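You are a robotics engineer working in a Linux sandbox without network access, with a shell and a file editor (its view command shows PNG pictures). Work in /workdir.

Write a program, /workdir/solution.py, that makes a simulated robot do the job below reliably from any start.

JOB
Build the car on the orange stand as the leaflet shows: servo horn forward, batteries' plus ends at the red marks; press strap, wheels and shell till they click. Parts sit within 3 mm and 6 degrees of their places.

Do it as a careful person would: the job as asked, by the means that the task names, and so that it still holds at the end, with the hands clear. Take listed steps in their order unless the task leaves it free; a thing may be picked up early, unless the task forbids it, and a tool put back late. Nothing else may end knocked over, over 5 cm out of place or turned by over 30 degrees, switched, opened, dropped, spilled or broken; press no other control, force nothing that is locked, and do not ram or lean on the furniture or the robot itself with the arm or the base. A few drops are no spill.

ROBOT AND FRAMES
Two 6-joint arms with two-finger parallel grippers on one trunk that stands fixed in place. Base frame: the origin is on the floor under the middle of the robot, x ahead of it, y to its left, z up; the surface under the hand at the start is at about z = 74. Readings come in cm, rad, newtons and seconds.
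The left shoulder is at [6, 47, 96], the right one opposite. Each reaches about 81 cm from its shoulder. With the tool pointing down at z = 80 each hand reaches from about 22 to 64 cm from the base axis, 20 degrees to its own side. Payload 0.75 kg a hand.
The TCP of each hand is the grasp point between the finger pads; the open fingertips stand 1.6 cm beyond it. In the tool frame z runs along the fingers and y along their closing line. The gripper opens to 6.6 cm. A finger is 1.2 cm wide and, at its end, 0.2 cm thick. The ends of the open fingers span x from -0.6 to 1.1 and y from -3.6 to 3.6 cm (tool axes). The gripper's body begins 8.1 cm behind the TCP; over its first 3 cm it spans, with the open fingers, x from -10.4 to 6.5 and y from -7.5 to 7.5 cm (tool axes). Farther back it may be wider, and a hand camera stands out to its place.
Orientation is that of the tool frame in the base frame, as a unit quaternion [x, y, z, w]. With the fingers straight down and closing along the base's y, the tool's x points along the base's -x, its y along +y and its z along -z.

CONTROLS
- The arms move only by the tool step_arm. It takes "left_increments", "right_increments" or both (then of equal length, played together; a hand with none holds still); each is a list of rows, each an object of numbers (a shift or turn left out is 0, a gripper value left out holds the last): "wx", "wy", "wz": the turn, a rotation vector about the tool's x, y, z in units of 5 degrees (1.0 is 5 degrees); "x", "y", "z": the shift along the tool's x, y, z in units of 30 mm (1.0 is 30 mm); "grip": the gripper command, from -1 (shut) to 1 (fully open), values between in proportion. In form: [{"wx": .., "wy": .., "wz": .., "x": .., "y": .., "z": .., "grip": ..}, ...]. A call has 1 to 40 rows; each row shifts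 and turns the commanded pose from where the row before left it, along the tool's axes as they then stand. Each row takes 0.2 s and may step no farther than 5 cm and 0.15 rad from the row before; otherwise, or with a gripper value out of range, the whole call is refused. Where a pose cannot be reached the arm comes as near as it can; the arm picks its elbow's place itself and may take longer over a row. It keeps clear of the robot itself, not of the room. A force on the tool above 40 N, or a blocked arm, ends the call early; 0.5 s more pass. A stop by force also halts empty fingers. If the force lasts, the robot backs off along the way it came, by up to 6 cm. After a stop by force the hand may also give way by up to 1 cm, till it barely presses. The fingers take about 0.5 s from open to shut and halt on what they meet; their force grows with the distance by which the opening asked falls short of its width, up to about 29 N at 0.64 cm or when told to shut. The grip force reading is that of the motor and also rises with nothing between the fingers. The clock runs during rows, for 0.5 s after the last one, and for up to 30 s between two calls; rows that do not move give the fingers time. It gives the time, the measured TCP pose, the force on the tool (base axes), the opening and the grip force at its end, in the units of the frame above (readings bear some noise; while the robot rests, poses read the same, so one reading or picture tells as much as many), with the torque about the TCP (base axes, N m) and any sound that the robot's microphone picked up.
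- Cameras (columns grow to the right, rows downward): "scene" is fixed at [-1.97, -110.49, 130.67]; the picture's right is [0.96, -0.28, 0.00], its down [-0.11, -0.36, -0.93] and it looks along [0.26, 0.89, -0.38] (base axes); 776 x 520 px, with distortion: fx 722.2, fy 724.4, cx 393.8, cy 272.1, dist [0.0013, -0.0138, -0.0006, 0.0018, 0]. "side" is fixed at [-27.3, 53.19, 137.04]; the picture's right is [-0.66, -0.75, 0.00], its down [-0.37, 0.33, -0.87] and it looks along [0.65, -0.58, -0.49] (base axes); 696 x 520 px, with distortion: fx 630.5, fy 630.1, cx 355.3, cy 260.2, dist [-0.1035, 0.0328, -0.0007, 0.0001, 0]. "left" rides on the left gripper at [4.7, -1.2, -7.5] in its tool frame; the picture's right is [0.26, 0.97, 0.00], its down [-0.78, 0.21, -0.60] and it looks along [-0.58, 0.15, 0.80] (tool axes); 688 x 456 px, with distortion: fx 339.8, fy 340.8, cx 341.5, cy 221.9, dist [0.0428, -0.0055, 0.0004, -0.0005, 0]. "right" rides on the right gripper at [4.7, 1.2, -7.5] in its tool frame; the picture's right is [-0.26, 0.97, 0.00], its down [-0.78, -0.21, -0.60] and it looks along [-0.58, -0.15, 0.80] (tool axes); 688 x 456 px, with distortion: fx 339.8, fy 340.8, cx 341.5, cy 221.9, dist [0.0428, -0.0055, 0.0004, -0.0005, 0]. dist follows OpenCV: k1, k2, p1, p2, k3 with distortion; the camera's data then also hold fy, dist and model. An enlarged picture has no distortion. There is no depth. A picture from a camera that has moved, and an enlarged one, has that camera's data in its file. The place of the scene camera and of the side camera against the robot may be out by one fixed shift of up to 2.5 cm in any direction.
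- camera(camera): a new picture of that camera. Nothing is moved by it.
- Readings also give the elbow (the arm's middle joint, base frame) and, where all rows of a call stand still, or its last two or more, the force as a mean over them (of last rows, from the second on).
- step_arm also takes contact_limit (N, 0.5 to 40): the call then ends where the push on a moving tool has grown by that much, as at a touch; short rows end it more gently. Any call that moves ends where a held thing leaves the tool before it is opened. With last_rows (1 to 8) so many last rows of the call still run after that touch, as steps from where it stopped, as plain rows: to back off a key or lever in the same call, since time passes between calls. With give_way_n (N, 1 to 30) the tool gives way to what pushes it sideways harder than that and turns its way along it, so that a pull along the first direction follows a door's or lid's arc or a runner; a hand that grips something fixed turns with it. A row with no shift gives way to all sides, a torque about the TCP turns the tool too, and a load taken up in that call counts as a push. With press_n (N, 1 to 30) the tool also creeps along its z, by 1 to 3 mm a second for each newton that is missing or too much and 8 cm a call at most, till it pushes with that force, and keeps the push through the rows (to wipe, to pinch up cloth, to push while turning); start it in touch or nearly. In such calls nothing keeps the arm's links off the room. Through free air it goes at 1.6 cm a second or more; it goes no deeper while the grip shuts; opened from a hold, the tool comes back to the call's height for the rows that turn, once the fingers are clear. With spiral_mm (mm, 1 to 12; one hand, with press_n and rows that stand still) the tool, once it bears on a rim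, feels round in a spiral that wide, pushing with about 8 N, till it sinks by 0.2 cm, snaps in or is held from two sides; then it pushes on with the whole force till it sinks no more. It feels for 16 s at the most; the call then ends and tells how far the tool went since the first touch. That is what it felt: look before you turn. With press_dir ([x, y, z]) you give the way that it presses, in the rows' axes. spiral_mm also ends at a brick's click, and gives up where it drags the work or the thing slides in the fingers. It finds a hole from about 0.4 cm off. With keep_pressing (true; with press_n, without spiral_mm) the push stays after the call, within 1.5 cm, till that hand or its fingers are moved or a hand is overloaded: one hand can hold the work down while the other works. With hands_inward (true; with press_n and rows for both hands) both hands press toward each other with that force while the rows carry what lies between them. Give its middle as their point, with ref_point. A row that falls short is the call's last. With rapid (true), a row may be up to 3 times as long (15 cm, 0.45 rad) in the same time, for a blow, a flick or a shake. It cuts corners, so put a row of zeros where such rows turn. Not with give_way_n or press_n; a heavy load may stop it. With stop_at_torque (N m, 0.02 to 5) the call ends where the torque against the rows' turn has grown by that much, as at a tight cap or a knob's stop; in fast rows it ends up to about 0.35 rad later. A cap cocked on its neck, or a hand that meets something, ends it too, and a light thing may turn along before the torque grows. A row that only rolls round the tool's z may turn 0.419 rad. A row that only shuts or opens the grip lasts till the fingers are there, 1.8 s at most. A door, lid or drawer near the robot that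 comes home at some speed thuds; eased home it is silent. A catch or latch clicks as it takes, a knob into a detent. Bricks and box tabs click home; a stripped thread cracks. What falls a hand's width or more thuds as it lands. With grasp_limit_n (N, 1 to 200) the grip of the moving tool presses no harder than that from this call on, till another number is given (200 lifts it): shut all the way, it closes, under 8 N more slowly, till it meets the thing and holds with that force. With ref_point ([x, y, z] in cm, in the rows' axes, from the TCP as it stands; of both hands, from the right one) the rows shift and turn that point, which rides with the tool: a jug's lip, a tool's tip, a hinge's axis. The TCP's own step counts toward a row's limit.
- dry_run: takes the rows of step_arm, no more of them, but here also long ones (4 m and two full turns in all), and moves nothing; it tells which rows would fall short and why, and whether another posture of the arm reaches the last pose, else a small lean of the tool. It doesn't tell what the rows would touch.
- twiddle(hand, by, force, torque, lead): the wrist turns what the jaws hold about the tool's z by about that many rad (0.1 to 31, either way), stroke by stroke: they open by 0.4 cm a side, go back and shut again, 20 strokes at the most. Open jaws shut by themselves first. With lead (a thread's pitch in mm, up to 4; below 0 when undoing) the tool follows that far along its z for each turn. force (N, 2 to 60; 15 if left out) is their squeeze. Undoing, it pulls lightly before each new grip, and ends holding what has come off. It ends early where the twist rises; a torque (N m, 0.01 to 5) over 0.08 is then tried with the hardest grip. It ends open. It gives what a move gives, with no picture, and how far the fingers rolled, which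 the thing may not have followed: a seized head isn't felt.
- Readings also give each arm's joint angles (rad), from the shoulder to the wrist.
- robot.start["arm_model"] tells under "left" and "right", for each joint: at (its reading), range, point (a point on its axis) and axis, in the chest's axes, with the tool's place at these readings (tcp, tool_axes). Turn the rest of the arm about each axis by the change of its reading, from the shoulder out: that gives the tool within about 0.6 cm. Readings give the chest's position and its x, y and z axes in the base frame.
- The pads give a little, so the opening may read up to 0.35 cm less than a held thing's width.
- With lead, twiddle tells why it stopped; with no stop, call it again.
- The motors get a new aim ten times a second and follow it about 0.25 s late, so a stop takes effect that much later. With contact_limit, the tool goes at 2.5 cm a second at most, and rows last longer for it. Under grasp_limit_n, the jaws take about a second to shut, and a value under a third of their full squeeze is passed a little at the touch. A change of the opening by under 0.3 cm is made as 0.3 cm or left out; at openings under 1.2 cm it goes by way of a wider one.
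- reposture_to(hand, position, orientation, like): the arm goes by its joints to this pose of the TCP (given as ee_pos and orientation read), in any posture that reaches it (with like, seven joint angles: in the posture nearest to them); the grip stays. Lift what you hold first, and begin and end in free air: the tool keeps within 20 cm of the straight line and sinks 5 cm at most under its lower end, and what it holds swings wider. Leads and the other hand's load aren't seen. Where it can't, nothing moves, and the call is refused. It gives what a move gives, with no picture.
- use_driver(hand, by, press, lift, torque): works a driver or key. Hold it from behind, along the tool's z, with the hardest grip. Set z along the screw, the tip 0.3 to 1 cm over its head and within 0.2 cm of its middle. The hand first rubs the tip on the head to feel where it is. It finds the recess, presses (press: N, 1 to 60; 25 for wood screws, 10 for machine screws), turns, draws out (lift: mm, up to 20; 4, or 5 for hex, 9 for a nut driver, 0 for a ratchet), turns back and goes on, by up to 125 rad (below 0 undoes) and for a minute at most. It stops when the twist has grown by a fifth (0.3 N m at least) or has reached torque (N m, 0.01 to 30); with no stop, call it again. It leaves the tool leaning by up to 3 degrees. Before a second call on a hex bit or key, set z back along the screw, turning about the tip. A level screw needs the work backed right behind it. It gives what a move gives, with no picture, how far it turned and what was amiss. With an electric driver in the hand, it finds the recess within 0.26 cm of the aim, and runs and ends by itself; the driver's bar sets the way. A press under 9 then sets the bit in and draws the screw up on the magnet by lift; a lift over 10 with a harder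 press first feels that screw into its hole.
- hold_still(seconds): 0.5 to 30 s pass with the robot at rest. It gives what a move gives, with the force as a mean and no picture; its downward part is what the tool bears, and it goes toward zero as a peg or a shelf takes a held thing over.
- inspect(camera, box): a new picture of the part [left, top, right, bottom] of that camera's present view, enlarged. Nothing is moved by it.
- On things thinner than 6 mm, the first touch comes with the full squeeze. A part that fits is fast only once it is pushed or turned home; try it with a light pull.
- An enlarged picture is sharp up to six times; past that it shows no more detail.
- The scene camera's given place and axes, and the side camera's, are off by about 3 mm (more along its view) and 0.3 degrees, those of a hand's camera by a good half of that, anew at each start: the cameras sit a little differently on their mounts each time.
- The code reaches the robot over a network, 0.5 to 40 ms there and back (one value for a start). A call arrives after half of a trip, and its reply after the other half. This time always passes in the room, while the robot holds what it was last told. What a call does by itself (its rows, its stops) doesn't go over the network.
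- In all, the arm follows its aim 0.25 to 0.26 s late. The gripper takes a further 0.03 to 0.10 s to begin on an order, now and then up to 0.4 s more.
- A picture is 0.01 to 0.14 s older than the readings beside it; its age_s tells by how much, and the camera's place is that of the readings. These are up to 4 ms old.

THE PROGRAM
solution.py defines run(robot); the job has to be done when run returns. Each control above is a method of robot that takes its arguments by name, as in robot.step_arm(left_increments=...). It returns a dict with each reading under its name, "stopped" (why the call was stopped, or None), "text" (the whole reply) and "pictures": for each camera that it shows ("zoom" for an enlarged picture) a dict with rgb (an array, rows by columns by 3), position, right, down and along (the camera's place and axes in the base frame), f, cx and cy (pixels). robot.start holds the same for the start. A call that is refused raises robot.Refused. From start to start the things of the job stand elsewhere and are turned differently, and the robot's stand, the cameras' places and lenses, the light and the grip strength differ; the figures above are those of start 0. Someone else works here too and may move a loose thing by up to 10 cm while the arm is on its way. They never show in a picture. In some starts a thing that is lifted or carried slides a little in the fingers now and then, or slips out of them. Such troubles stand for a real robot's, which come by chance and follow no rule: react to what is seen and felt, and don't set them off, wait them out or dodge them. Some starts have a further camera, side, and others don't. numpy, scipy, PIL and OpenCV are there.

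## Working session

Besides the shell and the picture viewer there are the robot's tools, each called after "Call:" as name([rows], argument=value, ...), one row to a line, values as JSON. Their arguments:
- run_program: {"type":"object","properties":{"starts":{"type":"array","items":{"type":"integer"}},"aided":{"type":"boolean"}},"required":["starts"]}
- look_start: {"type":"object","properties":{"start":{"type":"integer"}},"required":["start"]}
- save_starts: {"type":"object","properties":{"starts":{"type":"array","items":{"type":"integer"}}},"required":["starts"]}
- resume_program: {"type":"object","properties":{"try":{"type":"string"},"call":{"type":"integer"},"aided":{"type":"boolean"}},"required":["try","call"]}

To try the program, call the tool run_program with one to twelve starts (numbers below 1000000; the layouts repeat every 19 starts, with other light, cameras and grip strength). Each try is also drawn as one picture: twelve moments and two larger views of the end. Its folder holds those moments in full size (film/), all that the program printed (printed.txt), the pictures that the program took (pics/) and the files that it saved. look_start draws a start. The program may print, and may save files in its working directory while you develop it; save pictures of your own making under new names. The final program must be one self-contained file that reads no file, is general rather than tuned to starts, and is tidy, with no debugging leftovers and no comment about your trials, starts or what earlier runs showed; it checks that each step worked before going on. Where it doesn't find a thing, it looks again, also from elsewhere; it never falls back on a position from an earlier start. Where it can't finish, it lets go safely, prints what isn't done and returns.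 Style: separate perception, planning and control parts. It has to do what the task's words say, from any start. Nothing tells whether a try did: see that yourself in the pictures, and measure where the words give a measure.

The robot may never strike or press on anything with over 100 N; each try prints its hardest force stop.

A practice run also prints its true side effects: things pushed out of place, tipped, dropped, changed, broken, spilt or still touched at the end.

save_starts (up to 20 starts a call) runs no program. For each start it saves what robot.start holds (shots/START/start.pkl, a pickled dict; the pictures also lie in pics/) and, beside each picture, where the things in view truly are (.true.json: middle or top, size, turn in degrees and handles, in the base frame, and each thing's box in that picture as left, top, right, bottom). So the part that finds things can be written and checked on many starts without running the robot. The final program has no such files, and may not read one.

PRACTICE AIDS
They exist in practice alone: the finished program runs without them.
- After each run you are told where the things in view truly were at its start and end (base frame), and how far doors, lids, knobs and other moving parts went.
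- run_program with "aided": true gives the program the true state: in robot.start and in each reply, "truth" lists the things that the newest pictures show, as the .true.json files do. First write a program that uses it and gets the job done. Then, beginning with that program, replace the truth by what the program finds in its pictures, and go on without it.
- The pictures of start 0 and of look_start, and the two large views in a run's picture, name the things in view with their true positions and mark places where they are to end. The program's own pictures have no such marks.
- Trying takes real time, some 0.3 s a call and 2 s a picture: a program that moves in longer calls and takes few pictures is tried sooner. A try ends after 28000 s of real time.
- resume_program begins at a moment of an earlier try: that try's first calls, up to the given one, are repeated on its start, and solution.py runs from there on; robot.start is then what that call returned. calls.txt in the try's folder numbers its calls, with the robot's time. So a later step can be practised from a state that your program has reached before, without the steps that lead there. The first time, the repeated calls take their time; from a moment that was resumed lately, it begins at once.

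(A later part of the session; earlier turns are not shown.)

```bash
cd /workdir; cat src/20_camera.py src/25_fit.py src/27_find.py
```

```text
# ======================================================================================
# Perception: pictures and the mat's grid
# ======================================================================================

class View:
    """A picture with its lens; `frame` is the camera's pose (x right, y down, z ahead)."""

    def __init__(self, picture, frame=None):
        self.rgb = picture["rgb"]
        self.height, self.width = self.rgb.shape[:2]
        self.f = picture["f"]
        self.lens = np.array([[self.f, 0, picture["cx"]],
                              [0, picture.get("fy", self.f), picture["cy"]], [0, 0, 1]])
        self.distortion = np.array(picture.get("dist", np.zeros(5)), float)
        axes = np.array([picture["right"], picture["down"], picture["along"]]).T
        self.stated = pose(picture["position"], Rotation.from_matrix(axes).as_matrix())
        self.frame = self.stated if frame is None else frame
        self.mat, self.hand = MAT_COLOUR, []
        self.maps = {}

    def rays(self, pixels):
        """Directions in the camera's frame, with z = 1."""
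        pixels = np.asarray(pixels, float).reshape(-1, 1, 2)
        flat = cv2.undistortPoints(pixels, self.lens, self.distortion).reshape(-1, 2) if len(pixels) else pixels[:, 0]
        return np.c_[flat, np.ones(len(flat))]

    def pixels(self, local):
        """Where points of the camera's frame show in the picture."""
        depth = np.maximum(local[..., 2], 0.05)
        x, y = np.clip(local[..., 0] / depth, -4, 4), np.clip(local[..., 1] / depth, -4, 4)
        k1, k2, p1, p2, _ = self.distortion
        r2 = np.minimum(x * x + y * y, 2.0)
        radial = 1 + k1 * r2 + k2 * r2 * r2
        u = x * radial + 2 * p1 * x * y + p2 * (r2 + 2 * x * x)
        v = y * radial + p1 * (r2 + 2 * y * y) + 2 * p2 * x * y
        return np.stack([u * self.lens[0, 0] + self.lens[0, 2], v * self.lens[1, 1] + self.lens[1, 2]], -1)

    def project(self, points):
        return self.pixels(carry(inverse(self.frame), points))

    def on_plane(self, pixels, height):
        """World points at the given height that show at these pixels."""
        directions = self.rays(pixels) @ self.frame[:3, :3].T
        origin = self.frame[:3, 3]
        return origin + directions * ((height - origin[2]) / np.minimum(directions[:, 2:], -1e-3))

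    def box_round(self, points):
        """A box of the picture's shape round these points, a sixth of the picture or more."""
        pixels, size = self.project(points), np.array([self.width, self.height])
        low, high = np.clip(pixels.min(0), 0, size), np.clip(pixels.max(0), 0, size)
        half = size * np.clip(((high - low + 12) / size).max(), 1 / 6, 0.9) / 2
        middle = np.clip((low + high) / 2, half, size - half)
        return [int(v) for v in np.r_[middle - half, middle + half]]

    def inside(self, pixels, border=0):
        u, v = pixels[..., 0], pixels[..., 1]
        return (u >= border) & (v >= border) & (u <= self.width - 1 - border) & (v <= self.height - 1 - border)


def line_points(view):
    """Sub-pixel points on the mat's pale lines, and the lines' directions there."""
    image = view.rgb.astype(np.float32)
    red, green, blue = cv2.split(cv2.GaussianBlur(image, (0, 0), 2.0))
    on_mat = (blue > 1.04 * red) & (green > 1.03 * red) & (blue < 2.2 * red) & (green > 45)
    on_mat = cv2.erode(on_mat.astype(np.uint8), np.ones((3, 3), np.uint8)) > 0
    grey = cv2.GaussianBlur(0.6 * image[..., 0] + 0.4 * image[..., 1], (0, 0), 1.3)
    gy, gx = np.gradient(grey)
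    gxy, gxx = np.gradient(gx)
    gyy = np.gradient(gy, axis=0)
    mean, spread = (gxx + gyy) / 2, np.hypot((gxx - gyy) / 2, gxy)
    across, along = mean - spread, mean + spread
    ridge = on_mat & (-across > 0.004 * grey) & (np.abs(along) < -0.4 * across)
    ridge[:4] = ridge[-4:] = ridge[:, :4] = ridge[:, -4:] = False
    rows, columns = np.nonzero(ridge)
    angle = 0.5 * np.arctan2(-2 * gxy[ridge], gyy[ridge] - gxx[ridge])
    normal = np.c_[np.cos(angle), np.sin(angle)]
    offset = normal * (-(gx[ridge] * normal[:, 0] + gy[ridge] * normal[:, 1]) / across[ridge])[:, None]
    centred = (np.abs(offset) <= 0.55).all(1)
    points, normal = (np.c_[columns, rows] + offset)[centred], normal[centred]
    flanks = [sample(grey, points + side * 5 * normal) for side in (-1, 1)]
    even = np.abs(flanks[0] - flanks[1]) < 0.1 * flanks[0]
    return points[even], np.c_[-normal[:, 1], normal[:, 0]][even]


def sample(image, pixels):
    """Bilinear values of an image at an array of pixels of any shape."""
    flat = np.asarray(pixels, np.float32).reshape(-1, 2)
    if not len(flat):
        return np.zeros(np.shape(pixels)[:-1] + image.shape[2:], np.float32)
    padded = np.resize(flat, (-(-len(flat) // 256), 256, 2))
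    values = cv2.remap(image, padded, None, cv2.INTER_LINEAR, borderMode=cv2.BORDER_REPLICATE)
    return values.reshape(-1, *image.shape[2:])[:len(flat)].reshape(np.shape(pixels)[:-1] + image.shape[2:])


def line_pieces(view, points, rays):
    """Straight runs of line points: the normal of each one's plane through the camera, and its size."""
    marks = np.zeros((view.height, view.width), np.uint8)
    cells = np.round(points).astype(int)
    marks[cells[:, 1], cells[:, 0]] = 1
    labels = cv2.connectedComponents(marks)[1][cells[:, 1], cells[:, 0]]
    normals, sizes = [], []
    for label in np.nonzero(np.bincount(labels) >= 8)[0]:
        members = unit(rays[labels == label])
        values, vectors = np.linalg.eigh(members.T @ members)
        if math.sqrt(max(values[0], 0) / len(members)) * view.f < 0.5:
            normals.append(vectors[:, 0])
            sizes.append(len(members))
    return np.reshape(normals, (-1, 3)), np.array(sizes, float)


def square_to_grid(normals, sizes, rotation):
    """Turns the camera until the straight runs lie along the world's x and y."""
    for reach in (0.16, 0.12, 0.08, 0.05, 0.03, 0.02, 0.02):
        world = normals @ rotation.T
        axes = np.eye(3)[(np.abs(world[:, 1]) < np.abs(world[:, 0])).astype(int)]
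        residuals, jacobian = (world * axes).sum(1), np.cross(world, axes)
        weights = tukey(residuals, reach) * np.minimum(sizes, 40) ** 2
        step = np.linalg.solve(jacobian.T @ (jacobian * weights[:, None]) + 5 * np.eye(3),
                               jacobian.T @ (weights * residuals))
        rotation = turn(-step) @ rotation
    return rotation


def snap_to_grid(view, rays, planes, frame):
    """The camera pose nearest to `frame` that puts the line points on the grid, with its quality."""
    rotation, position = frame[:3, :3], frame[:3, 3].copy()
    world = planes @ rotation.T
    axis = (np.abs(world[:, 0]) < np.abs(world[:, 1])).astype(int)
    directions = unit(rays) @ rotation.T
    usable = (np.abs(world[:, :2]).min(1) < 0.1) & (directions[:, 2] < -0.25)
    if min(np.count_nonzero(usable & (axis == a)) for a in (0, 1)) < 25:
        return frame, 0, np.inf
    rays, axis, directions = rays[usable], axis[usable], directions[usable]
    index = np.arange(len(rays))
    heights = (position[2] - TABLE_Z) + np.arange(-1.5, 1.5, 0.03)
    slopes = directions[index, axis] / -directions[:, 2]
    phases = np.exp(2j * np.pi * heights[:, None] * slopes / GRID) * directions[:, 2] ** 2
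    sums = np.array([phases[:, axis == a].sum(1) for a in (0, 1)])
    best = np.abs(sums).sum(0).argmax()
    position[2] = TABLE_Z + heights[best]
    position[:2] += wrap(-np.angle(sums[:, best]) * GRID / (2 * np.pi) - position[:2], GRID)
    frame = pose(position, rotation)
    for reach in (9, 6, 4, 2.5, 1.5, 1, 1):
        directions = rays @ frame[:3, :3].T
        depth = (frame[2, 3] - TABLE_Z) / np.maximum(-directions[:, 2], 1e-3)
        spans = directions * depth[:, None]
        gradient = np.eye(3)[axis]
        gradient[:, 2] = directions[index, axis] / np.maximum(-directions[:, 2], 1e-3)
        scale = view.f / depth / np.linalg.norm((gradient @ frame[:3, :3])[:, :2], axis=1)
        residuals = wrap((frame[:3, 3] + spans)[index, axis], GRID) * scale
        jacobian = np.c_[gradient, np.cross(spans, gradient)] * scale[:, None]
        weights = tukey(residuals, np.minimum(reach, 0.3 * GRID * scale)) * (GRID * scale > 6)
        information = jacobian.T @ (jacobian * weights[:, None]) + 1e-3 * np.eye(6)
        frame = nudged(frame, -np.linalg.solve(information, jacobian.T @ (weights * residuals)))
    doubt = 1.5 * math.sqrt(np.trace(np.linalg.inv(information)[:3, :3]))
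    return frame, int(np.count_nonzero(weights > 0.4)), doubt


def camera_from_grid(view, guess):
    """The camera's true pose as the grid shows it, or None where too little of it is seen."""
    points, tangents = line_points(view)
    if len(points) < 120:
        return None
    rays = view.rays(points)
    planes = unit(np.cross(rays, view.rays(points + tangents)))
    normals, sizes = line_pieces(view, points, rays)
    starts = [guess]
    if len(sizes) > 5:
        starts.append(pose(guess[:3, 3], square_to_grid(normals, sizes, guess[:3, :3])))
    frame, count, doubt = max((snap_to_grid(view, rays, planes, start) for start in starts), key=lambda r: r[1])
    view.grid_quality = count, len(points), doubt
    if count < max(150, 0.3 * len(points)) or doubt > 0.06:
        return None
    frame[:2, 3] = guess[:2, 3] + wrap(frame[:2, 3] - guess[:2, 3], GRID)
    return frame


# ======================================================================================
# Perception: fitting a shape's edges to pictures
# ======================================================================================

def paint_map(view, paint):
    """A picture that is high where the given paint is; for plain paints, the log brightness."""
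    if paint not in view.maps:
        red, green, blue = cv2.split(cv2.GaussianBlur(view.rgb.astype(np.float32), (0, 0), 0.8))
        if paint == "red":
            result = 2.5 * (red - green) / (red + green + 30)
        elif paint == "orange":
            result = 2.0 * (red - blue) / (red + blue + 30)
        elif paint == "yellow":
            result = 2.0 * (0.5 * (red + green) - blue) / (0.5 * (red + green) + blue + 30)
        elif paint == "blue":
            result = 2.5 * (blue - 0.5 * (red + green)) / (blue + 0.5 * (red + green) + 30)
        elif paint in ("white", "paper"):
            result = np.log(np.minimum(red, blue) + 12)
        elif paint in ("black", "rack"):
            result = -np.log(np.maximum(red, blue) + 12)
        else:
            result = np.log(0.4 * red + 0.4 * green + 0.2 * blue + 12)
        view.maps[paint] = result
    return view.maps[paint]


class Outline:
    """Points on the edges that a shape shows to a view, each with the picture's edges near it."""

    def __init__(self, view, shape, frame, obstacles, reach, spacing):
        eye = carry(inverse(frame), view.frame[:3, 3])
        starts, ends, first, second = shape.edges.transpose(1, 0, 2)
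        sight = unit(eye - (starts + ends) / 2)
        facing = np.array([(first * sight).sum(1), (second * sight).sum(1)])
        rim = (facing.max(0) > 0) & (facing.min(0) <= 0)
        crease = (facing.min(0) > 0.1) & ((first * second).sum(1) < 0.75)
        lengths = np.linalg.norm(view.project(carry(frame, starts)) - view.project(carry(frame, ends)), axis=1)
        counts = np.diff(np.floor(np.r_[0, np.cumsum(np.minimum(lengths, 1500) * (rim | crease))] / spacing)).astype(int)
        edge = np.repeat(np.arange(len(counts)), counts)
        share = (np.arange(len(edge)) - np.repeat(np.cumsum(counts) - counts, counts) + 0.5) / counts[edge]
        points = starts[edge] + (ends - starts)[edge] * share[:, None]
        seen = view.inside(view.project(carry(frame, points)), reach + 2)
        seen[seen] = ~shape.hides(eye, points[seen])
        seen[seen] = ~hidden(view, carry(frame, points[seen]), obstacles)
        edge, self.points, self.view = edge[seen], points[seen], view
        self.pixels = view.project(carry(frame, self.points))
        tangents = unit(view.project(carry(frame, self.points + 0.01 * unit(ends - starts)[edge])) - self.pixels)
        self.normals = np.c_[-tangents[:, 1], tangents[:, 0]]
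        outward = view.project(carry(frame, self.points + 0.01 * (first + second)[edge])) - self.pixels
        self.normals *= np.where((self.normals * outward).sum(1) < 0, -1, 1)[:, None]
        self.paints = np.where(rim[edge] & ~np.isin(shape.edge_paints[edge], ("brass", "tyre")), shape.edge_paints[edge], "grey")
        self.search(tangents, reach)

    def search(self, tangents, reach):
        """Finds the steps in each point's profile; a painted rim has to step down outwards."""
        steps = np.arange(-reach - 2, reach + 3)
        spots = (self.pixels[:, None, None] + steps[:, None, None] * self.normals[:, None, None]
                 + np.array([-2, 0, 2])[:, None] * tangents[:, None, None])
        slopes = np.zeros((len(spots), len(steps) - 2))
        for paint in set(self.paints):
            chosen = self.paints == paint
            profiles = sample(paint_map(self.view, paint), spots[chosen]).mean(2)
            drop = profiles[:, :-2] - profiles[:, 2:]
            slopes[chosen] = np.abs(drop) if paint == "grey" else np.maximum(drop, 0)
        before, here, after = slopes[:, :-2], slopes[:, 1:-1], slopes[:, 2:]
        peak = (here > before) & (here >= after) & (here > 0.035)
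        self.offsets = steps[2:-2] + np.where(peak, (before - after) / np.minimum(2 * (before + after - 2 * here), -1e-9), 0)
        self.strengths = np.where(peak, here / (here + 0.15), 0) * np.where(self.paints == "grey", 0.6, 1)[:, None]

    def match(self, frame, width):
        """For each point the miss to its best edge in pixels, and the weight of that match."""
        moved = ((self.view.project(carry(frame, self.points)) - self.pixels) * self.normals).sum(1)
        misses = moved[:, None] - self.offsets
        weights = self.strengths * np.exp(-0.5 * (misses / width) ** 2)
        best = np.arange(len(misses)), weights.argmax(1)
        return misses[best], weights[best]

    def jacobian(self, frame):
        camera = self.view.frame
        world = carry(frame, self.points)
        local = carry(inverse(camera), world)
        gradient = np.c_[self.normals, -(self.normals * local[:, :2]).sum(1) / local[:, 2]]
        gradient = (gradient * (self.view.f / local[:, 2:])) @ camera[:3, :3].T
        return np.c_[gradient, np.cross(world - frame[:3, 3], gradient)]


def stiffness(shifts, turns, axes=None):
    """Information matrix of a pose that is known within these spreads along and about the axes."""
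    basis = np.kron(np.eye(2), np.eye(3) if axes is None else axes)
    return basis @ np.diag(1 / np.r_[np.broadcast_to(shifts, 3), np.broadcast_to(turns, 3)] ** 2) @ basis.T


def fit_shape(views, shape, start, prior, obstacles=(), reach=0.25, anchor=None, spacing=6):
    """Refines a shape's pose. Returns it with the share of its outline that lies on edges."""
    frame, anchor = start, start if anchor is None else anchor
    while True:
        scales = [v.f / np.linalg.norm(v.frame[:3, 3] - frame[:3, 3]) for v in views]
        reaches = [int(np.clip(reach * scale, 3, 40)) for scale in scales]
        outlines = [Outline(v, shape, frame, obstacles, r, spacing) for v, r in zip(views, reaches)]
        if sum(len(o.points) for o in outlines) < 12:
            return frame, 0.0
        for share in (0.6, 0.45, 0.35, 0.28):
            information, pull = prior.copy(), prior @ difference(frame, anchor)
            for outline, pixels in zip(outlines, reaches):
                misses, weights = outline.match(frame, pixels * share)
                jacobian = outline.jacobian(frame)
                weights = weights / (2 * pixels * share) ** 2
                information += jacobian.T @ (jacobian * weights[:, None])
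                pull += jacobian.T @ (weights * misses)
            frame = nudged(frame, -np.linalg.solve(information, pull))
        if max(reaches) <= 5:
            break
        reach *= 0.55
    weights = np.concatenate([o.match(frame, 1.2 + 0.008 * scale)[1] for o, scale in zip(outlines, scales)])
    return frame, float(np.minimum(weights / 0.25, 1).mean())


# ======================================================================================
# Perception: finding things by their colours
# ======================================================================================

def mat_colour(view):
    image = cv2.GaussianBlur(view.rgb, (0, 0), 1.0)[::3, ::3].astype(np.float32)
    red, green, blue = cv2.split(image)
    on_mat = (blue > 1.12 * red) & (green > 1.06 * red) & (blue < 1.7 * red) & (green > 60)
    return np.median(image[on_mat], axis=0) if on_mat.mean() > 0.02 else MAT_COLOUR


def band(values, *limits):
    """Rises from 0 to 1 between the first two limits, and falls again between any further two."""
    return np.interp(values, limits, (0, 1, 1, 0)[:len(limits)]).astype(np.float32)


def likeness(rgb, mat):
    """For each paint, how much each pixel looks like it, with the mat as the standard of colour."""
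    image = rgb.astype(np.float32) * (MAT_COLOUR / mat / MAT_COLOUR[2]) + 0.02
    hue, depth, light = cv2.split(cv2.cvtColor(image, cv2.COLOR_RGB2HSV))
    hue, blueness = wrap(hue - 120, 360) + 120, band(1 - image[..., 1] / image[..., 2], 0.125, 0.175)
    pale, dim = 1 - band(depth, 0.13, 0.21), 1 - band(depth, 0.3, 0.5)
    return {
        "red": band(hue, -30, -18, 11, 18) * band(depth, 0.3, 0.45) * band(light, 0.2, 0.3),
        "orange": band(hue, 3, 10, 26, 32) * band(depth, 0.45, 0.58) * band(light, 0.15, 0.25),
        "yellow": band(hue, 34, 41, 60, 70) * band(depth, 0.42, 0.55) * band(light, 0.35, 0.5),
        "brass": band(hue, 20, 30, 60, 75) * band(depth, 0.12, 0.25),
        "blue": band(hue, 195, 203, 235, 250) * blueness * band(depth, 0.2, 0.28) * band(light, 0.22, 0.32),
        "white": pale * band(light, 0.6, 0.9),
        "paper": (1 - band(depth, 0.2, 0.3)) * (1 - band(hue, 100, 180)) * band(light, 0.5, 0.7),
        "grey": np.maximum(pale, dim * (1 - band(light, 0.5, 0.7))) * band(light, 0.15, 0.3),
        "tyre": dim * (1 - band(light, 0.7, 0.95)),
        "rack": dim * (1 - band(light, 0.52, 0.68)),
        "black": (1 - band(light, 0.28, 0.5)) * (1 - band(depth, 0.5, 0.7)),
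        "mat": band(hue, 165, 185, 225, 240) * band(depth, 0.08, 0.15, 0.4, 0.5) * band(light, 0.4, 0.55) * (1 - blueness)}


def colours(view):
    if "colours" not in view.maps:
        view.maps["colours"] = likeness(cv2.GaussianBlur(view.rgb, (0, 0), 0.7), view.mat)
    return view.maps["colours"]


def hidden(view, points, obstacles, margin=0.0):
    covered = np.zeros(len(points), bool)
    for shape, frame in [*view.hand, *obstacles]:
        local = inverse(frame)
        eye, targets = carry(local, view.frame[:3, 3]), carry(local, points)
        near = np.nonzero(shape.bounds.hides(eye, targets, -0.7) & ~covered)[0]
        covered[near] = shape.hides(eye, targets[near], min(shape.slack, -margin) if margin else shape.slack)
    return covered


def blobs(view, paint, height, areas, obstacles, flat=()):
    """Middles of the patches of a paint whose area at that height is within the range, largest first.
    What obstacles hide is left out, and so is what shows against the `flat` things."""
    rows, columns = np.nonzero(colours(view)[paint][::2, ::2] > 0.5)
    if not len(rows):
        return []
    points = view.on_plane(2.0 * np.c_[columns, rows], height)
    usable = (points[:, :2] > REACHABLE[0]).all(1) & (points[:, :2] < REACHABLE[1]).all(1)
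    usable[usable] = ~hidden(view, points[usable], obstacles, 0.25)
    usable[usable] = ~hidden(view, view.on_plane(2.0 * np.c_[columns, rows][usable], TABLE_Z), flat, 0.25)
    rows, columns, points = rows[usable], columns[usable], points[usable]
    marks = np.zeros((view.height // 2 + 1, view.width // 2 + 1), np.uint8)
    marks[rows, columns] = 1
    labels = cv2.connectedComponents(cv2.dilate(marks, np.ones((3, 3), np.uint8)))[1][rows, columns]
    sizes = (2 * carry(inverse(view.frame), points)[:, 2] / view.f) ** 2
    found = [(sizes[labels == label].sum(), points[labels == label].mean(0)) for label in np.unique(labels)]
    return [middle for area, middle in sorted(found, key=lambda pair: -pair[0]) if areas[0] < area < areas[1]]


class Patch:
    """The part of a view round a place, against which paintings of a shape are matched."""
    RADIUS = 26

    def __init__(self, view, shape, middle, slide, obstacles):
        self.view, self.shape = view, shape
        depth = carry(inverse(view.frame), middle)[2]
        slant = np.linalg.norm(middle - view.frame[:3, 3]) / depth
        self.scale = self.RADIUS * depth / (shape.radius * view.f * slant)
        self.slide = int(slide * self.RADIUS / shape.radius) + 1
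        self.size = 2 * (self.RADIUS + 4)
        span = self.size + 2 * self.slide
        self.corner = view.project(middle) - span / 2 / self.scale
        pixels = self.corner + np.stack(np.meshgrid(np.arange(span), np.arange(span)), -1) / self.scale
        flat = pixels.reshape(-1, 2)
        self.seen = (view.inside(flat) & ~hidden(view, view.on_plane(flat, middle[2]), obstacles)).reshape(span, span)
        smooth = cv2.GaussianBlur(view.rgb, (0, 0), max(0.5, 0.4 / self.scale))
        self.likeness = likeness(sample(smooth, pixels), view.mat)
        self.evidence = {paint: ((self.likeness[paint] - 0.3 - 0.5 * self.likeness["mat"]) / 0.7 * self.seen).astype(np.float32)
                         for paint in shape.paints}

    def painting(self, frame):
        """For each pixel the number of the paint that the shape shows there, or -1."""
        canvas = np.full((self.size, self.size), -1, np.int16)
        offsets = self.view.project(carry(frame, self.shape.corners)) - self.view.project(carry(frame, self.shape.middle))
        pixels = np.round((offsets * self.scale + self.size / 2) * 16).astype(np.int32)
        middles = carry(frame, self.shape.middles)
        for k in np.argsort(middles[:, 2] - 0.1 * np.linalg.norm(middles - self.view.frame[:3, 3], axis=1)):
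            outline = cv2.convexHull(pixels[self.shape.first_corner[k]:self.shape.first_corner[k + 1]])
            cv2.fillConvexPoly(canvas, outline, self.shape.paints.index(self.shape.solids[k].paint), shift=4)
        return canvas

    def match(self, frame):
        """The pose slid sideways to where the colours agree best, and the evidence for it."""
        canvas = self.painting(frame)
        scores = sum(cv2.matchTemplate(self.evidence[paint], (canvas == k).astype(np.float32), cv2.TM_CCORR)
                     for k, paint in enumerate(self.shape.paints))
        _, score, _, place = cv2.minMaxLoc(scores)
        middle = carry(frame, self.shape.middle)
        pixel = self.corner + (np.array(place) + self.size / 2) / self.scale
        return shifted(frame, self.view.on_plane(pixel, middle[2])[0] - middle), score

    def agreement(self, frame):
        """How well the visible part of the shape has its colours (1 at best), and how much of it is visible."""
        canvas, inner = self.painting(frame), np.s_[self.slide:-self.slide, self.slide:-self.slide]
        visible = np.count_nonzero(self.seen[inner] & (canvas >= 0))
        score = sum(self.evidence[paint][inner][canvas == k].sum() for k, paint in enumerate(self.shape.paints))
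        return score / max(visible, 1), visible / max(np.count_nonzero(canvas >= 0), 1)


class Sighting:
    """A fitted pose with the share of its outline on edges, the agreement of its colours, and the share in view."""

    def __init__(self, views, shape, start, prior, obstacles, reach):
        self.frame, self.edges = fit_shape(views, shape, start, prior, obstacles, reach)
        patch = Patch(views[-1], shape, carry(self.frame, shape.middle), 0, obstacles)
        self.colours, self.visible = patch.agreement(self.frame)
        self.merit = self.edges + self.colours


ON_TABLE = stiffness((1, 1, 0.01), (0.2 * DEG, 0.2 * DEG, 20 * DEG))


def recognise(views, shape, spot, rests, obstacles, prior=ON_TABLE, finalists=3):
    """The best sighting of a shape that lies near a spot in one of these ways, turned anyhow."""
    frames = [flat_pose(*spot, yaw) @ rest for rest in rests for yaw in np.arange(0, 360, 12) * DEG]
    frames = [shifted(frame, (spot - carry(frame, shape.middle)) * (1, 1, 0)) for frame in frames]
    middle = np.mean([carry(frame, shape.middle) for frame in frames], axis=0)
    patch = Patch(views[-1], shape, middle, 0.2 + 0.9 * shape.radius, obstacles)
    chosen = []
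    for frame, _ in sorted((patch.match(patch.match(frame)[0]) for frame in frames), key=lambda pair: -pair[1]):
        if len(chosen) < finalists and all(np.linalg.norm(difference(frame, other)[3:]) > 30 * DEG for other in chosen):
            turned = (patch.match(nudged(frame, np.r_[0, 0, 0, 0, 0, yaw * DEG])) for yaw in (0, -3, 3, -6, 6))
            chosen.append(max(turned, key=lambda pair: pair[1])[0])
    return max((Sighting(views, shape, frame, prior, obstacles, 0.2 + 0.08 * shape.radius) for frame in chosen),
               key=lambda sighting: sighting.merit)
```

```bash
cd /workdir; cat src/28_scene.py src/30_kinematics.py src/35_plan.py
```

```text
# ======================================================================================
# Perception: what is where
# ======================================================================================

def find_fingers(views, opening):
    """The camera's pose from the fingertips, as views of the open fingers show it. Their frames are the stated one."""
    fingers = Shape(finger_solids(opening)[::2])
    knuckles = [(Shape(finger_solids(opening)[1::2], -0.6), np.eye(4))]
    starts = [pose(shift) for shift in np.vstack([np.zeros(3), 0.3 * np.eye(3), -0.3 * np.eye(3)])]
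    fits = [fit_shape(views, fingers, start, stiffness(0.3, 0.4 * DEG), knuckles, 0.35, np.eye(4)) for start in starts]
    frame, score = max(fits, key=lambda fit: fit[1])
    return inverse(frame) @ views[0].frame, score


def find_leaflet(views, stand):
    """The leaflet's pose behind the stand that best parts what looks like paper from what looks like mat."""
    eyes, points, votes = [], [], []
    for view in views:
        rows, columns = np.mgrid[2:view.height:5, 2:view.width:5].reshape(2, -1)
        spots = view.on_plane(np.c_[columns, rows], TABLE_Z)
        local = carry(inverse(stand), spots)
        near = (np.abs(local[:, 0] - 12) < 7) & (np.abs(local[:, 1]) < 34)
        near[near] = ~hidden(view, spots[near], [(STAND, stand)])
        eyes.append(view.frame[:3, 3]), points.append(spots[near])
        votes.append((0.3 + 0.7 * colours(view)["paper"] - 1.3 * colours(view)["mat"])[rows, columns][near])

    def frame(place):
        return stand @ flat_pose(place[0], place[1], -CHASSIS_HEIGHT, place[2] * DEG)

    def score(place):
        local = inverse(frame(place))
        return sum(vote[LEAFLET.hides(carry(local, eye), carry(local, spots))].sum() for eye, spots, vote in zip(eyes, points, votes))

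    place = np.array([11.0, 0, 0])
    for span in (8, 3, 1.5):
        for axis in (1, 0, 2):
            place = max((place + step * np.eye(3)[axis] for step in sorted(np.linspace(-span, span, 13), key=abs)), key=score)
    return frame(place)


def spokes_up_front(view, frame):
    """A wheel's pose turned so that its spokes are on the side where the view shows them; its other face is dark."""
    eye = carry(inverse(frame), view.frame[:3, 3])
    if abs(unit(eye)[1]) < 0.15:
        return frame
    angles = np.linspace(0, math.pi, 40)
    rim = np.c_[np.cos(angles), 0 * angles, np.sin(angles)] * np.sign(eye[2])
    face, wall = (np.percentile(sample(paint_map(view, "grey"), view.project(carry(frame, np.vstack(
        [radius * rim + 0.48 * np.sign(eye[1]) * Y for radius in radii])))), share)
        for radii, share in (((0.6, 0.7, 0.78), 75), ((0.95, 1.05), 50)))
    print("   spokes", round(float(face - wall), 2), round(eye[1], 1))  #D
    return frame if (face - wall > 0.2) == (eye[1] > 0) else frame @ flat_pose(0, 0, 0, math.pi)


class Part:
    """`step` is set once the part is seated, and `held` is its pose in the hand that carries it."""

    def __init__(self, kind, frame, cradled=False):
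        self.kind, self.frame, self.cradled = kind, frame, cradled
        self.step = self.held = None


class Scene:
    def __init__(self):
        self.stand = None
        self.fixtures = [(PLINTH, np.eye(4))]
        self.racks = []
        self.parts = []

    def obstacles(self, *without):
        stand = [] if self.stand is None else [(STAND, self.stand)]
        return stand + self.fixtures + self.racks + [(p.kind.shape, p.frame) for p in self.parts if p not in without]

    def loose(self, kind):
        return [part for part in self.parts if part.kind is kind and part.step is None]

    def missing(self, kind):
        return sum(step.kind is kind for step in STEPS) - sum(part.kind is kind for part in self.parts)

    def floor(self, spot):
        """The point under a spot on which a part would lie."""
        on_rack = any(shape.depth(carry(inverse(frame), (*spot[:2], TABLE_Z + 0.2))) < 0 for shape, frame in self.racks)
        return np.r_[spot[:2], TABLE_Z + 0.4 * on_rack]

    def spots(self, view, kind):
        """Places in a view where a part of this kind may be that is not known yet."""
        height = TABLE_Z + max(0.9, kind.shape.middle[2] + kind.rests[0][2, 3])
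        return blobs(view, kind.paint, height, kind.areas, self.obstacles(), self.racks if kind is WHEELS else [])

    def note_racks(self, view):
        """Finds racks. A wheel is taken to stand in each cradle, spokes outward, until a close look tells more."""
        for shape, areas, count in ((BATTERY_RACK, (40, 130), 1), (WHEEL_RACK, (12, 60), 2)):
            for spot in blobs(view, "rack", TABLE_Z + 0.4, areas, self.obstacles(), self.racks):
                if sum(known is shape for known, _ in self.racks) == count:
                    break
                seen = recognise([view], shape, np.r_[spot[:2], TABLE_Z], [np.eye(4)], self.obstacles())
                print("   rack", areas, seen.frame[:2, 3], round(yaw_of(seen.frame) / DEG), "%.2f %.2f %.2f" % (seen.edges, seen.colours, seen.visible))  #D
                if seen.edges < 0.75 or seen.colours < 0.25 or seen.visible < 0.55:
                    continue
                outward = seen.frame[:3, 1] @ (seen.frame - self.stand)[:3, 3] > 0
                frame = seen.frame @ flat_pose(0, 0, 0, 0 if outward else math.pi)
                self.racks.append((shape, frame))
                for y in (-2.3, 2.3) if shape is WHEEL_RACK else ():
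                    self.parts.append(Part(WHEELS, frame @ pose((0, y, 1.63)), cradled=True))


# ======================================================================================
# Planning: the arm's geometry, and where it truly is for given readings
# ======================================================================================

def about_y(angle):
    c, s = math.cos(angle), math.sin(angle)
    return np.array([[c, 0, s], [0, 1, 0], [-s, 0, c]])


def about_z(angle):
    c, s = math.cos(angle), math.sin(angle)
    return np.array([[c, -s, 0], [s, c, 0], [0, 0, 1]])


class Linkage:
    """Waist, shoulder, elbow and a roll-pitch-roll wrist."""
    JOINTS = [0, 1, 3, 4, 5, 6]

    def __init__(self, model, chest):
        points, axes = np.array(model["point"]), np.array(model["axis"])
        upper, fore, hand = points[3] - points[1], points[5] - points[3], model["tcp"] - points[5]
        self.root = chest @ pose(points[1])
        self.lengths = np.linalg.norm([upper, fore, hand], axis=1)
        self.crook = math.atan2(upper @ unit(fore * (1, 1, 0)), upper[2]) - model["at"][1]
        self.signs = np.sign([axes[0] @ Z, 1, 1, axes[4] @ fore, 1, axes[6] @ hand])
        self.limits = np.array(model["range"])[self.JOINTS]

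    def tool(self, joints):
        upper, fore, hand = self.lengths
        waist = about_z(joints[0])
        forearm = waist @ about_y(joints[1] + joints[2])
        rotation = forearm @ about_z(joints[3]) @ about_y(joints[4]) @ about_z(joints[5])
        elbow = upper * waist @ about_y(joints[1] + self.crook)[:, 2]
        return self.root @ pose(elbow + fore * forearm[:, 2] + hand * rotation[:, 2], rotation)

    def joints(self, frame):
        """The joint angles for a tool pose, with the elbow up and the wrist unflipped; None beyond reach."""
        upper, fore, hand = self.lengths
        local = inverse(self.root) @ frame
        wrist = local[:3, 3] - hand * local[:3, 2]
        cosine = (wrist @ wrist - upper ** 2 - fore ** 2) / (2 * upper * fore)
        if abs(cosine) >= 1:
            return None
        bend, waist = math.acos(cosine), math.atan2(wrist[1], wrist[0])
        slope = (math.atan2(math.hypot(wrist[0], wrist[1]), wrist[2])
                 - math.atan2(fore * math.sin(bend), upper + fore * cosine))
        rest = about_y(-slope - bend) @ about_z(-waist) @ local[:3, :3]
        return np.array([waist, slope - self.crook, bend + self.crook, math.atan2(rest[1, 2], rest[0, 2]),
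                         math.acos(np.clip(rest[2, 2], -1, 1)), math.atan2(rest[2, 1], -rest[2, 0])])

    def loads(self, joints):
        """How heavily the arm's weight bears on each joint, as a share of the most that it can."""
        upper, fore = math.sin(joints[1] + self.crook), math.sin(joints[1] + joints[2])
        forearm = about_y(joints[1] + joints[2])
        wrist = forearm @ about_z(joints[3])
        lever = np.cross(Z, wrist @ about_y(joints[4])[:, 2])
        return np.array([0, 0.55 * upper + 0.37 * fore + 0.08 * lever[1], 0.82 * fore + 0.18 * lever[1],
                         lever @ forearm[:, 2], lever @ wrist[:, 1], 0])


class Calibration:
    """Joint zeros, sag, the stand's place and the camera's seat, fitted to what the grid shows."""
    SPREADS = np.r_[[2.5 * DEG] * 6, [0.4 * DEG] * 6, 1.5, 1.5, 0.3, [0.5 * DEG] * 3, [0.2] * 3, [0.2 * DEG] * 3]
    NOISE = np.r_[[0.04] * 3, [0.1 * DEG] * 3]

    def __init__(self, linkage, seat, mount):
        """`seat` is the camera's pose as stated from the read tool, `mount` its pose from the fingertips."""
        self.linkage, self.seat, self.mount = linkage, seat, mount
        self.values = np.zeros(len(self.SPREADS))
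        self.covariance = np.diag(self.SPREADS ** 2)
        self.sightings = []
        self.origin = np.zeros(3)

    def ends(self, values):
        root = self.linkage.root
        stand = shifted(root @ nudged(np.eye(4), values[12:18]) @ inverse(root), self.origin)
        return stand, nudged(self.seat, values[18:24])

    def camera(self, joints, values=None):
        values = self.values if values is None else values
        stand, seat = self.ends(values)
        return stand @ self.linkage.tool(joints + values[:6] + values[6:12] * self.linkage.loads(joints)) @ seat

    def tool(self, joints):
        return self.camera(joints) @ inverse(self.mount)

    def joints(self, frame):
        """The joint readings at which the tool truly has this pose; None beyond reach."""
        stand, seat = self.ends(self.values)
        true = self.linkage.joints(inverse(stand) @ frame @ self.mount @ inverse(seat))
        if true is None:
            return None
        joints = true - self.values[:6]
        return joints - self.values[6:12] * self.linkage.loads(joints)

    def motion(self, joints):
        """How the tool moves with each joint."""
        here = self.tool(joints)
        return np.array([difference(self.tool(joints + step), here) for step in 1e-5 * np.eye(6)]).T / 1e-5

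    def jacobian(self, joints):
        here = self.camera(joints)
        return np.array([difference(self.camera(joints, self.values + step), here)
                         for step in 1e-4 * np.eye(len(self.values))]).T / 1e-4

    def expected(self, joints, seen):
        """Where the camera should be, given how it is seen to be turned and how high it is."""
        here, jacobian = self.camera(joints), self.jacobian(joints)
        spread = jacobian @ self.covariance @ jacobian.T + np.diag(self.NOISE ** 2)
        gain = np.linalg.solve(spread[2:, 2:], spread[2:, :2]).T
        return here[:2, 3] + gain @ difference(seen, here)[2:]

    def learn(self, joints, seen):
        """Takes in a camera pose. The newest one counts most, so the model is truest where the arm is."""
        for _ in range(1 if len(self.sightings) > 3 else 3):
            jacobian = self.jacobian(joints)
            newest = jacobian / self.NOISE[:, None], (difference(seen, self.camera(joints)) + jacobian @ self.values) / self.NOISE
            rows = np.vstack([np.diag(1 / self.SPREADS), 4 * newest[0]] + [s[0] for s in self.sightings])
            sides = np.concatenate([0 * self.SPREADS, 4 * newest[1]] + [s[1] for s in self.sightings])
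            self.covariance = np.linalg.inv(rows.T @ rows)
            self.values = self.covariance @ rows.T @ sides
        self.sightings.append(newest)


# ======================================================================================
# Planning: room for the hand, grips and routes
# ======================================================================================

def ring(xs, ys, z, across, along):
    """Points round a rectangle."""
    grid = np.stack(np.meshgrid(np.linspace(*xs, across), np.linspace(*ys, along), [z], indexing="ij"), -1)[:, :, 0]
    return np.vstack([grid[0], grid[-1], grid[1:-1, 0], grid[1:-1, -1]])


FINGER_POINTS = np.vstack(
    [ring((-0.495 - 0.36 * up, 0.495 + 0.195 * up), (0.1 * up, 0.15 + 0.45 * up), -up, 5, 2)
     for up in (0, 0.2, 0.45, 0.75, 1.1, 1.6, 2.3, 3.1)]
    + [ring((-2.9, 2.7), (0.4, 2.5), -up, 3, 2) for up in (4.5, 6.5, 8.5)])
BODY_POINTS = np.vstack(
    [ring((-3.5, 3.5), (-7.5, 7.5), -up, 4, 8) for up in (9.7, 13, 17)]
    + [ring((2.8, 7.2), (-3.4, 3.4), -up, 3, 4) for up in (7.8, 10, 12.5)]
    + [ring((-10.8, -4), (-3, 3), -up, 4, 4) for up in (10.5, 14, 18)]
    + [ring((-4.5, 4.5), (-4.5, 4.5), -up, 4, 4) for up in (21, 25)])


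def hand_points(opening):
    finger = FINGER_POINTS + opening / 2 * Y
    return np.vstack([finger, finger * (1, -1, 1), BODY_POINTS])


def room(points, margins, obstacles):
    """By how much the points keep their margins from the table and the obstacles."""
    margins = np.broadcast_to(margins, points.shape[:-1]).ravel()
    points = points.reshape(-1, 3)
    least = (points[:, 2] - TABLE_Z - margins).min()
    for shape, frame in obstacles:
        local = carry(inverse(frame), points)
        near = ((local > shape.low - 2.5) & (local < shape.high + 2.5)).all(1)
        if near.any():
            least = min(least, (shape.depth(local[near]) - margins[near]).min())
    return least


def hand_room(tool, opening, obstacles):
    points = hand_points(opening)
    return room(carry(tool, points), 0.02 + 0.01 * np.minimum(-points[:, 2], 10) ** 2, obstacles)


def strain(arm, tool):
    """How awkward a pose is for the arm; infinite beyond its safe reach."""
    joints = arm.calibration.joints(tool) if tool[2, 2] < -0.55 else None
    if joints is None:
        return np.inf
    low, high = arm.linkage.limits.T
    bend = joints[2] - arm.linkage.crook
    if (joints < low + 0.08).any() or (joints > high - 0.08).any() or bend < 0.3 or joints[4] < 0.25:
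        return np.inf
    lean = math.acos(min(1.0, -tool[2, 2]))
    return (lean / (15 * DEG)) ** 2 + 12 * max(0.0, 0.75 - bend) ** 2 / 0.45 + 0.1 * abs(joints[5])


class Placing:
    """The ways for an arm to hold a part at one pose; `entry` is the way that the part leaves it."""

    def __init__(self, arm, kind, frame, obstacles, spare, entry=Z, lead=2.0):
        self.arm, self.kind, self.obstacles, self.spare = arm, kind, obstacles, spare
        self.frames = frame @ kind.twins
        self.exit = lead * np.asarray(entry)
        self.known = {}

    def best(self, grip):
        """The cost and the part's pose, of all its twins, that suit this grip best."""
        if grip not in self.known:
            self.known[grip] = np.inf, None
            tools = self.frames @ grip.frame
            upright = [k for k in np.argsort(tools[:, 2, 2])[:12] if tools[k, 2, 2] < -0.55]
            costs = [max(strain(self.arm, tools[k]), strain(self.arm, shifted(tools[k], self.exit))) for k in upright]
            for cost, k in sorted(zip(costs, upright)):
                if cost < np.inf and self.fits(tools[k], grip.width):
                    self.known[grip] = cost, self.frames[k]
                    break
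        return self.known[grip]

    def fits(self, tool, width):
        return all(hand_room(frame, opening, self.obstacles) > 0 for frame, opening in
                   ((tool, width), (tool, width + self.spare), (shifted(tool, self.exit / 2), width)))


def best_grip(kind, first, second):
    """The grip that serves both placings at the least cost, with that cost; the grip is None if none does."""
    best = np.inf, None
    for grip in sorted(kind.grips, key=lambda g: g.cost):
        if grip.cost < best[0] and grip.cost + second.best(grip)[0] < best[0]:
            cost = grip.cost + second.best(grip)[0] + 0.5 * first.best(grip)[0]
            if cost < best[0]:
                best = cost, grip
    return best


def between(start, end, step=0.07):
    count = max(1, math.ceil(np.abs(end - start).max() / step))
    return [start + (end - start) * (k + 1) / count for k in range(count)]


def straight(arm, start, end, spacing=1.0):
    """Postures along the straight line between two tool poses; None where it leaves the arm's reach."""
    step = difference(end, start)
    count = max(1, math.ceil(np.linalg.norm(step[:3]) / spacing))
    path = [arm.calibration.joints(nudged(start, step * (k + 1) / count)) for k in range(count)]
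    return None if any(joints is None for joints in path) else path


def raised(arm, tool, height, retreat):
    """The posture for a tool pose lifted to a height and drawn towards the shoulder, farther if its reach needs it."""
    inward = unit((arm.linkage.root[:3, 3] - tool[:3, 3]) * (1, 1, 0))
    for extra in np.arange(0, 12, 0.5):
        joints = arm.calibration.joints(shifted(tool, max(0, height - tool[2, 3]) * Z + (retreat + extra) * inward))
        if joints is not None and joints[2] - arm.linkage.crook > 0.25:
            return joints
    return None


def route(arm, start, goal, points, obstacles):
    """Postures from one tool pose to another that keep the points clear. It climbs no more than it has to."""
    ends = [arm.calibration.joints(start), arm.calibration.joints(goal)]
    margins = np.clip(0.7 - 0.08 * points[:, 2], 0.7, 1.5)
    best = -np.inf, None
    for height, retreat in ((0, 0), (80, 0), (83, 0), (85, 0), (87, 0), (85, 4), (90, 0), (90, 6), (94, 10), (100, 14)):
        stops = [ends[0], raised(arm, start, height, retreat), raised(arm, goal, height, retreat), ends[1]]
        if any(joints is None for joints in stops):
            continue
        path = [joints for a, b in zip(stops, stops[1:]) if np.abs(a - b).max() > 1e-3 for joints in between(a, b)]
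        tools = [arm.calibration.tool(joints) for joints in path]
        care = [np.clip(min(np.abs(difference(tool, end)).max() for end in (start, goal)) / 3 - 0.1, -0.1, 1) for tool in tools]
        clear = room(np.array([carry(tool, points) for tool in tools]), np.outer(care, margins), obstacles) if path else 1
        if clear > 0:
            return path
        best = max(best, (clear, path), key=lambda pair: pair[0])
    return best[1] if best[0] > -0.4 else None


class Move:
    """One arm takes a part from `source` to `target` (poses of the part) with one grip; `step` is None for the mat."""

    def __init__(self, part, grip, first, second, step):
        self.arm, self.part, self.grip, self.step = first.arm, part, grip, step
        self.source, self.target = first.best(grip)[1], second.best(grip)[1]


def lying(arm, part, scene, frame=None):
    return Placing(arm, part.kind, part.frame if frame is None else frame, scene.obstacles(part), spare=0.8)


def stopovers(scene, part, arms):
    """Free places on the mat, the handiest for these arms first."""
    shape, stand = part.kind.shape, scene.stand[:3, 3]
    spots = [np.array([x, y, TABLE_Z]) for x in np.arange(27, stand[0] + 8, 2.5) for y in stand[1] + np.arange(-30, 32, 2.5)]
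    outline = ring((-1, 1), (-1, 1), 0.3, 4, 4) * (min(shape.radius, 4), min(shape.radius, 4), 1)
    spots = [spot for spot in spots if room(spot + np.vstack([outline, 0.3 * Z]), (0, 0, 0)[0], scene.obstacles(part)) > 0.29]
    return sorted(spots, key=lambda spot: sum(max(0, np.linalg.norm((spot - arm.linkage.root[:3, 3])[:2]) - 48) ** 2 for arm in arms))


def plan_move(scene, step, arms, active):
    """The next move for a step: to the seat if one grip serves well, otherwise to a better place on the mat."""
    kind = step.kind
    seat = shifted(scene.stand @ step.seat, kind.drop * Z)
    seats = {arm: Placing(arm, kind, seat, scene.obstacles(), 0.3, scene.stand[:3, :3] @ step.entry, kind.lead) for arm in arms}
    sources = {(arm, part): lying(arm, part, scene) for arm in arms for part in scene.loose(kind)}
    best = np.inf, None
    for (arm, part), source in sources.items():
        cost, grip = best_grip(kind, source, seats[arm])
        if cost + 0.5 * (arm is not active) < best[0]:
            best = cost + 0.5 * (arm is not active), Move(part, grip, source, seats[arm], step)
    if best[0] < RELAY_COST + 2:
        return best[1]
    setter = min(arms, key=lambda arm: min(grip.cost + seats[arm].best(grip)[0] for grip in kind.grips))
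    (fetcher, part), source = min(sources.items(), key=lambda item: min(item[1].best(grip)[0] for grip in kind.grips))
    body = ring(*zip(kind.shape.low[:2], kind.shape.high[:2]), 0, 9, 5)
    tried = 0
    for spot, yaw in itertools.product(stopovers(scene, part, (fetcher, setter)), np.arange(0, 360, 30) * DEG):
        frame = flat_pose(*spot, yaw) @ kind.rests[0]
        if room(carry(frame, body) * (1, 1, 0) + (TABLE_Z + 0.2) * Z, 0, []) < 0 or not clear_of(frame, body, scene.obstacles(part)):
            continue
        onward = best_grip(kind, lying(setter, part, scene, frame), seats[setter])[0] + RELAY_COST
        if onward < best[0]:
            down = lying(fetcher, part, scene, frame)
            cost, grip = best_grip(kind, source, down)
            if onward + 0.5 * cost < best[0]:
                best = onward + 0.5 * cost, Move(part, grip, source, down, None)
        tried += 1
        if tried > 60 and best[1] is not None:
            break
    return best[1]


def clear_of(frame, body, obstacles):
    points = carry(frame, body) * (1, 1, 0) + (TABLE_Z + 0.2) * Z
    return all(shape.depth(carry(inverse(place), points)).min() > 1.2 for shape, place in obstacles)


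def raised_pose(arm, tool, rise):
    return arm.calibration.tool(raised(arm, tool, tool[2, 3] + rise, 0))
```

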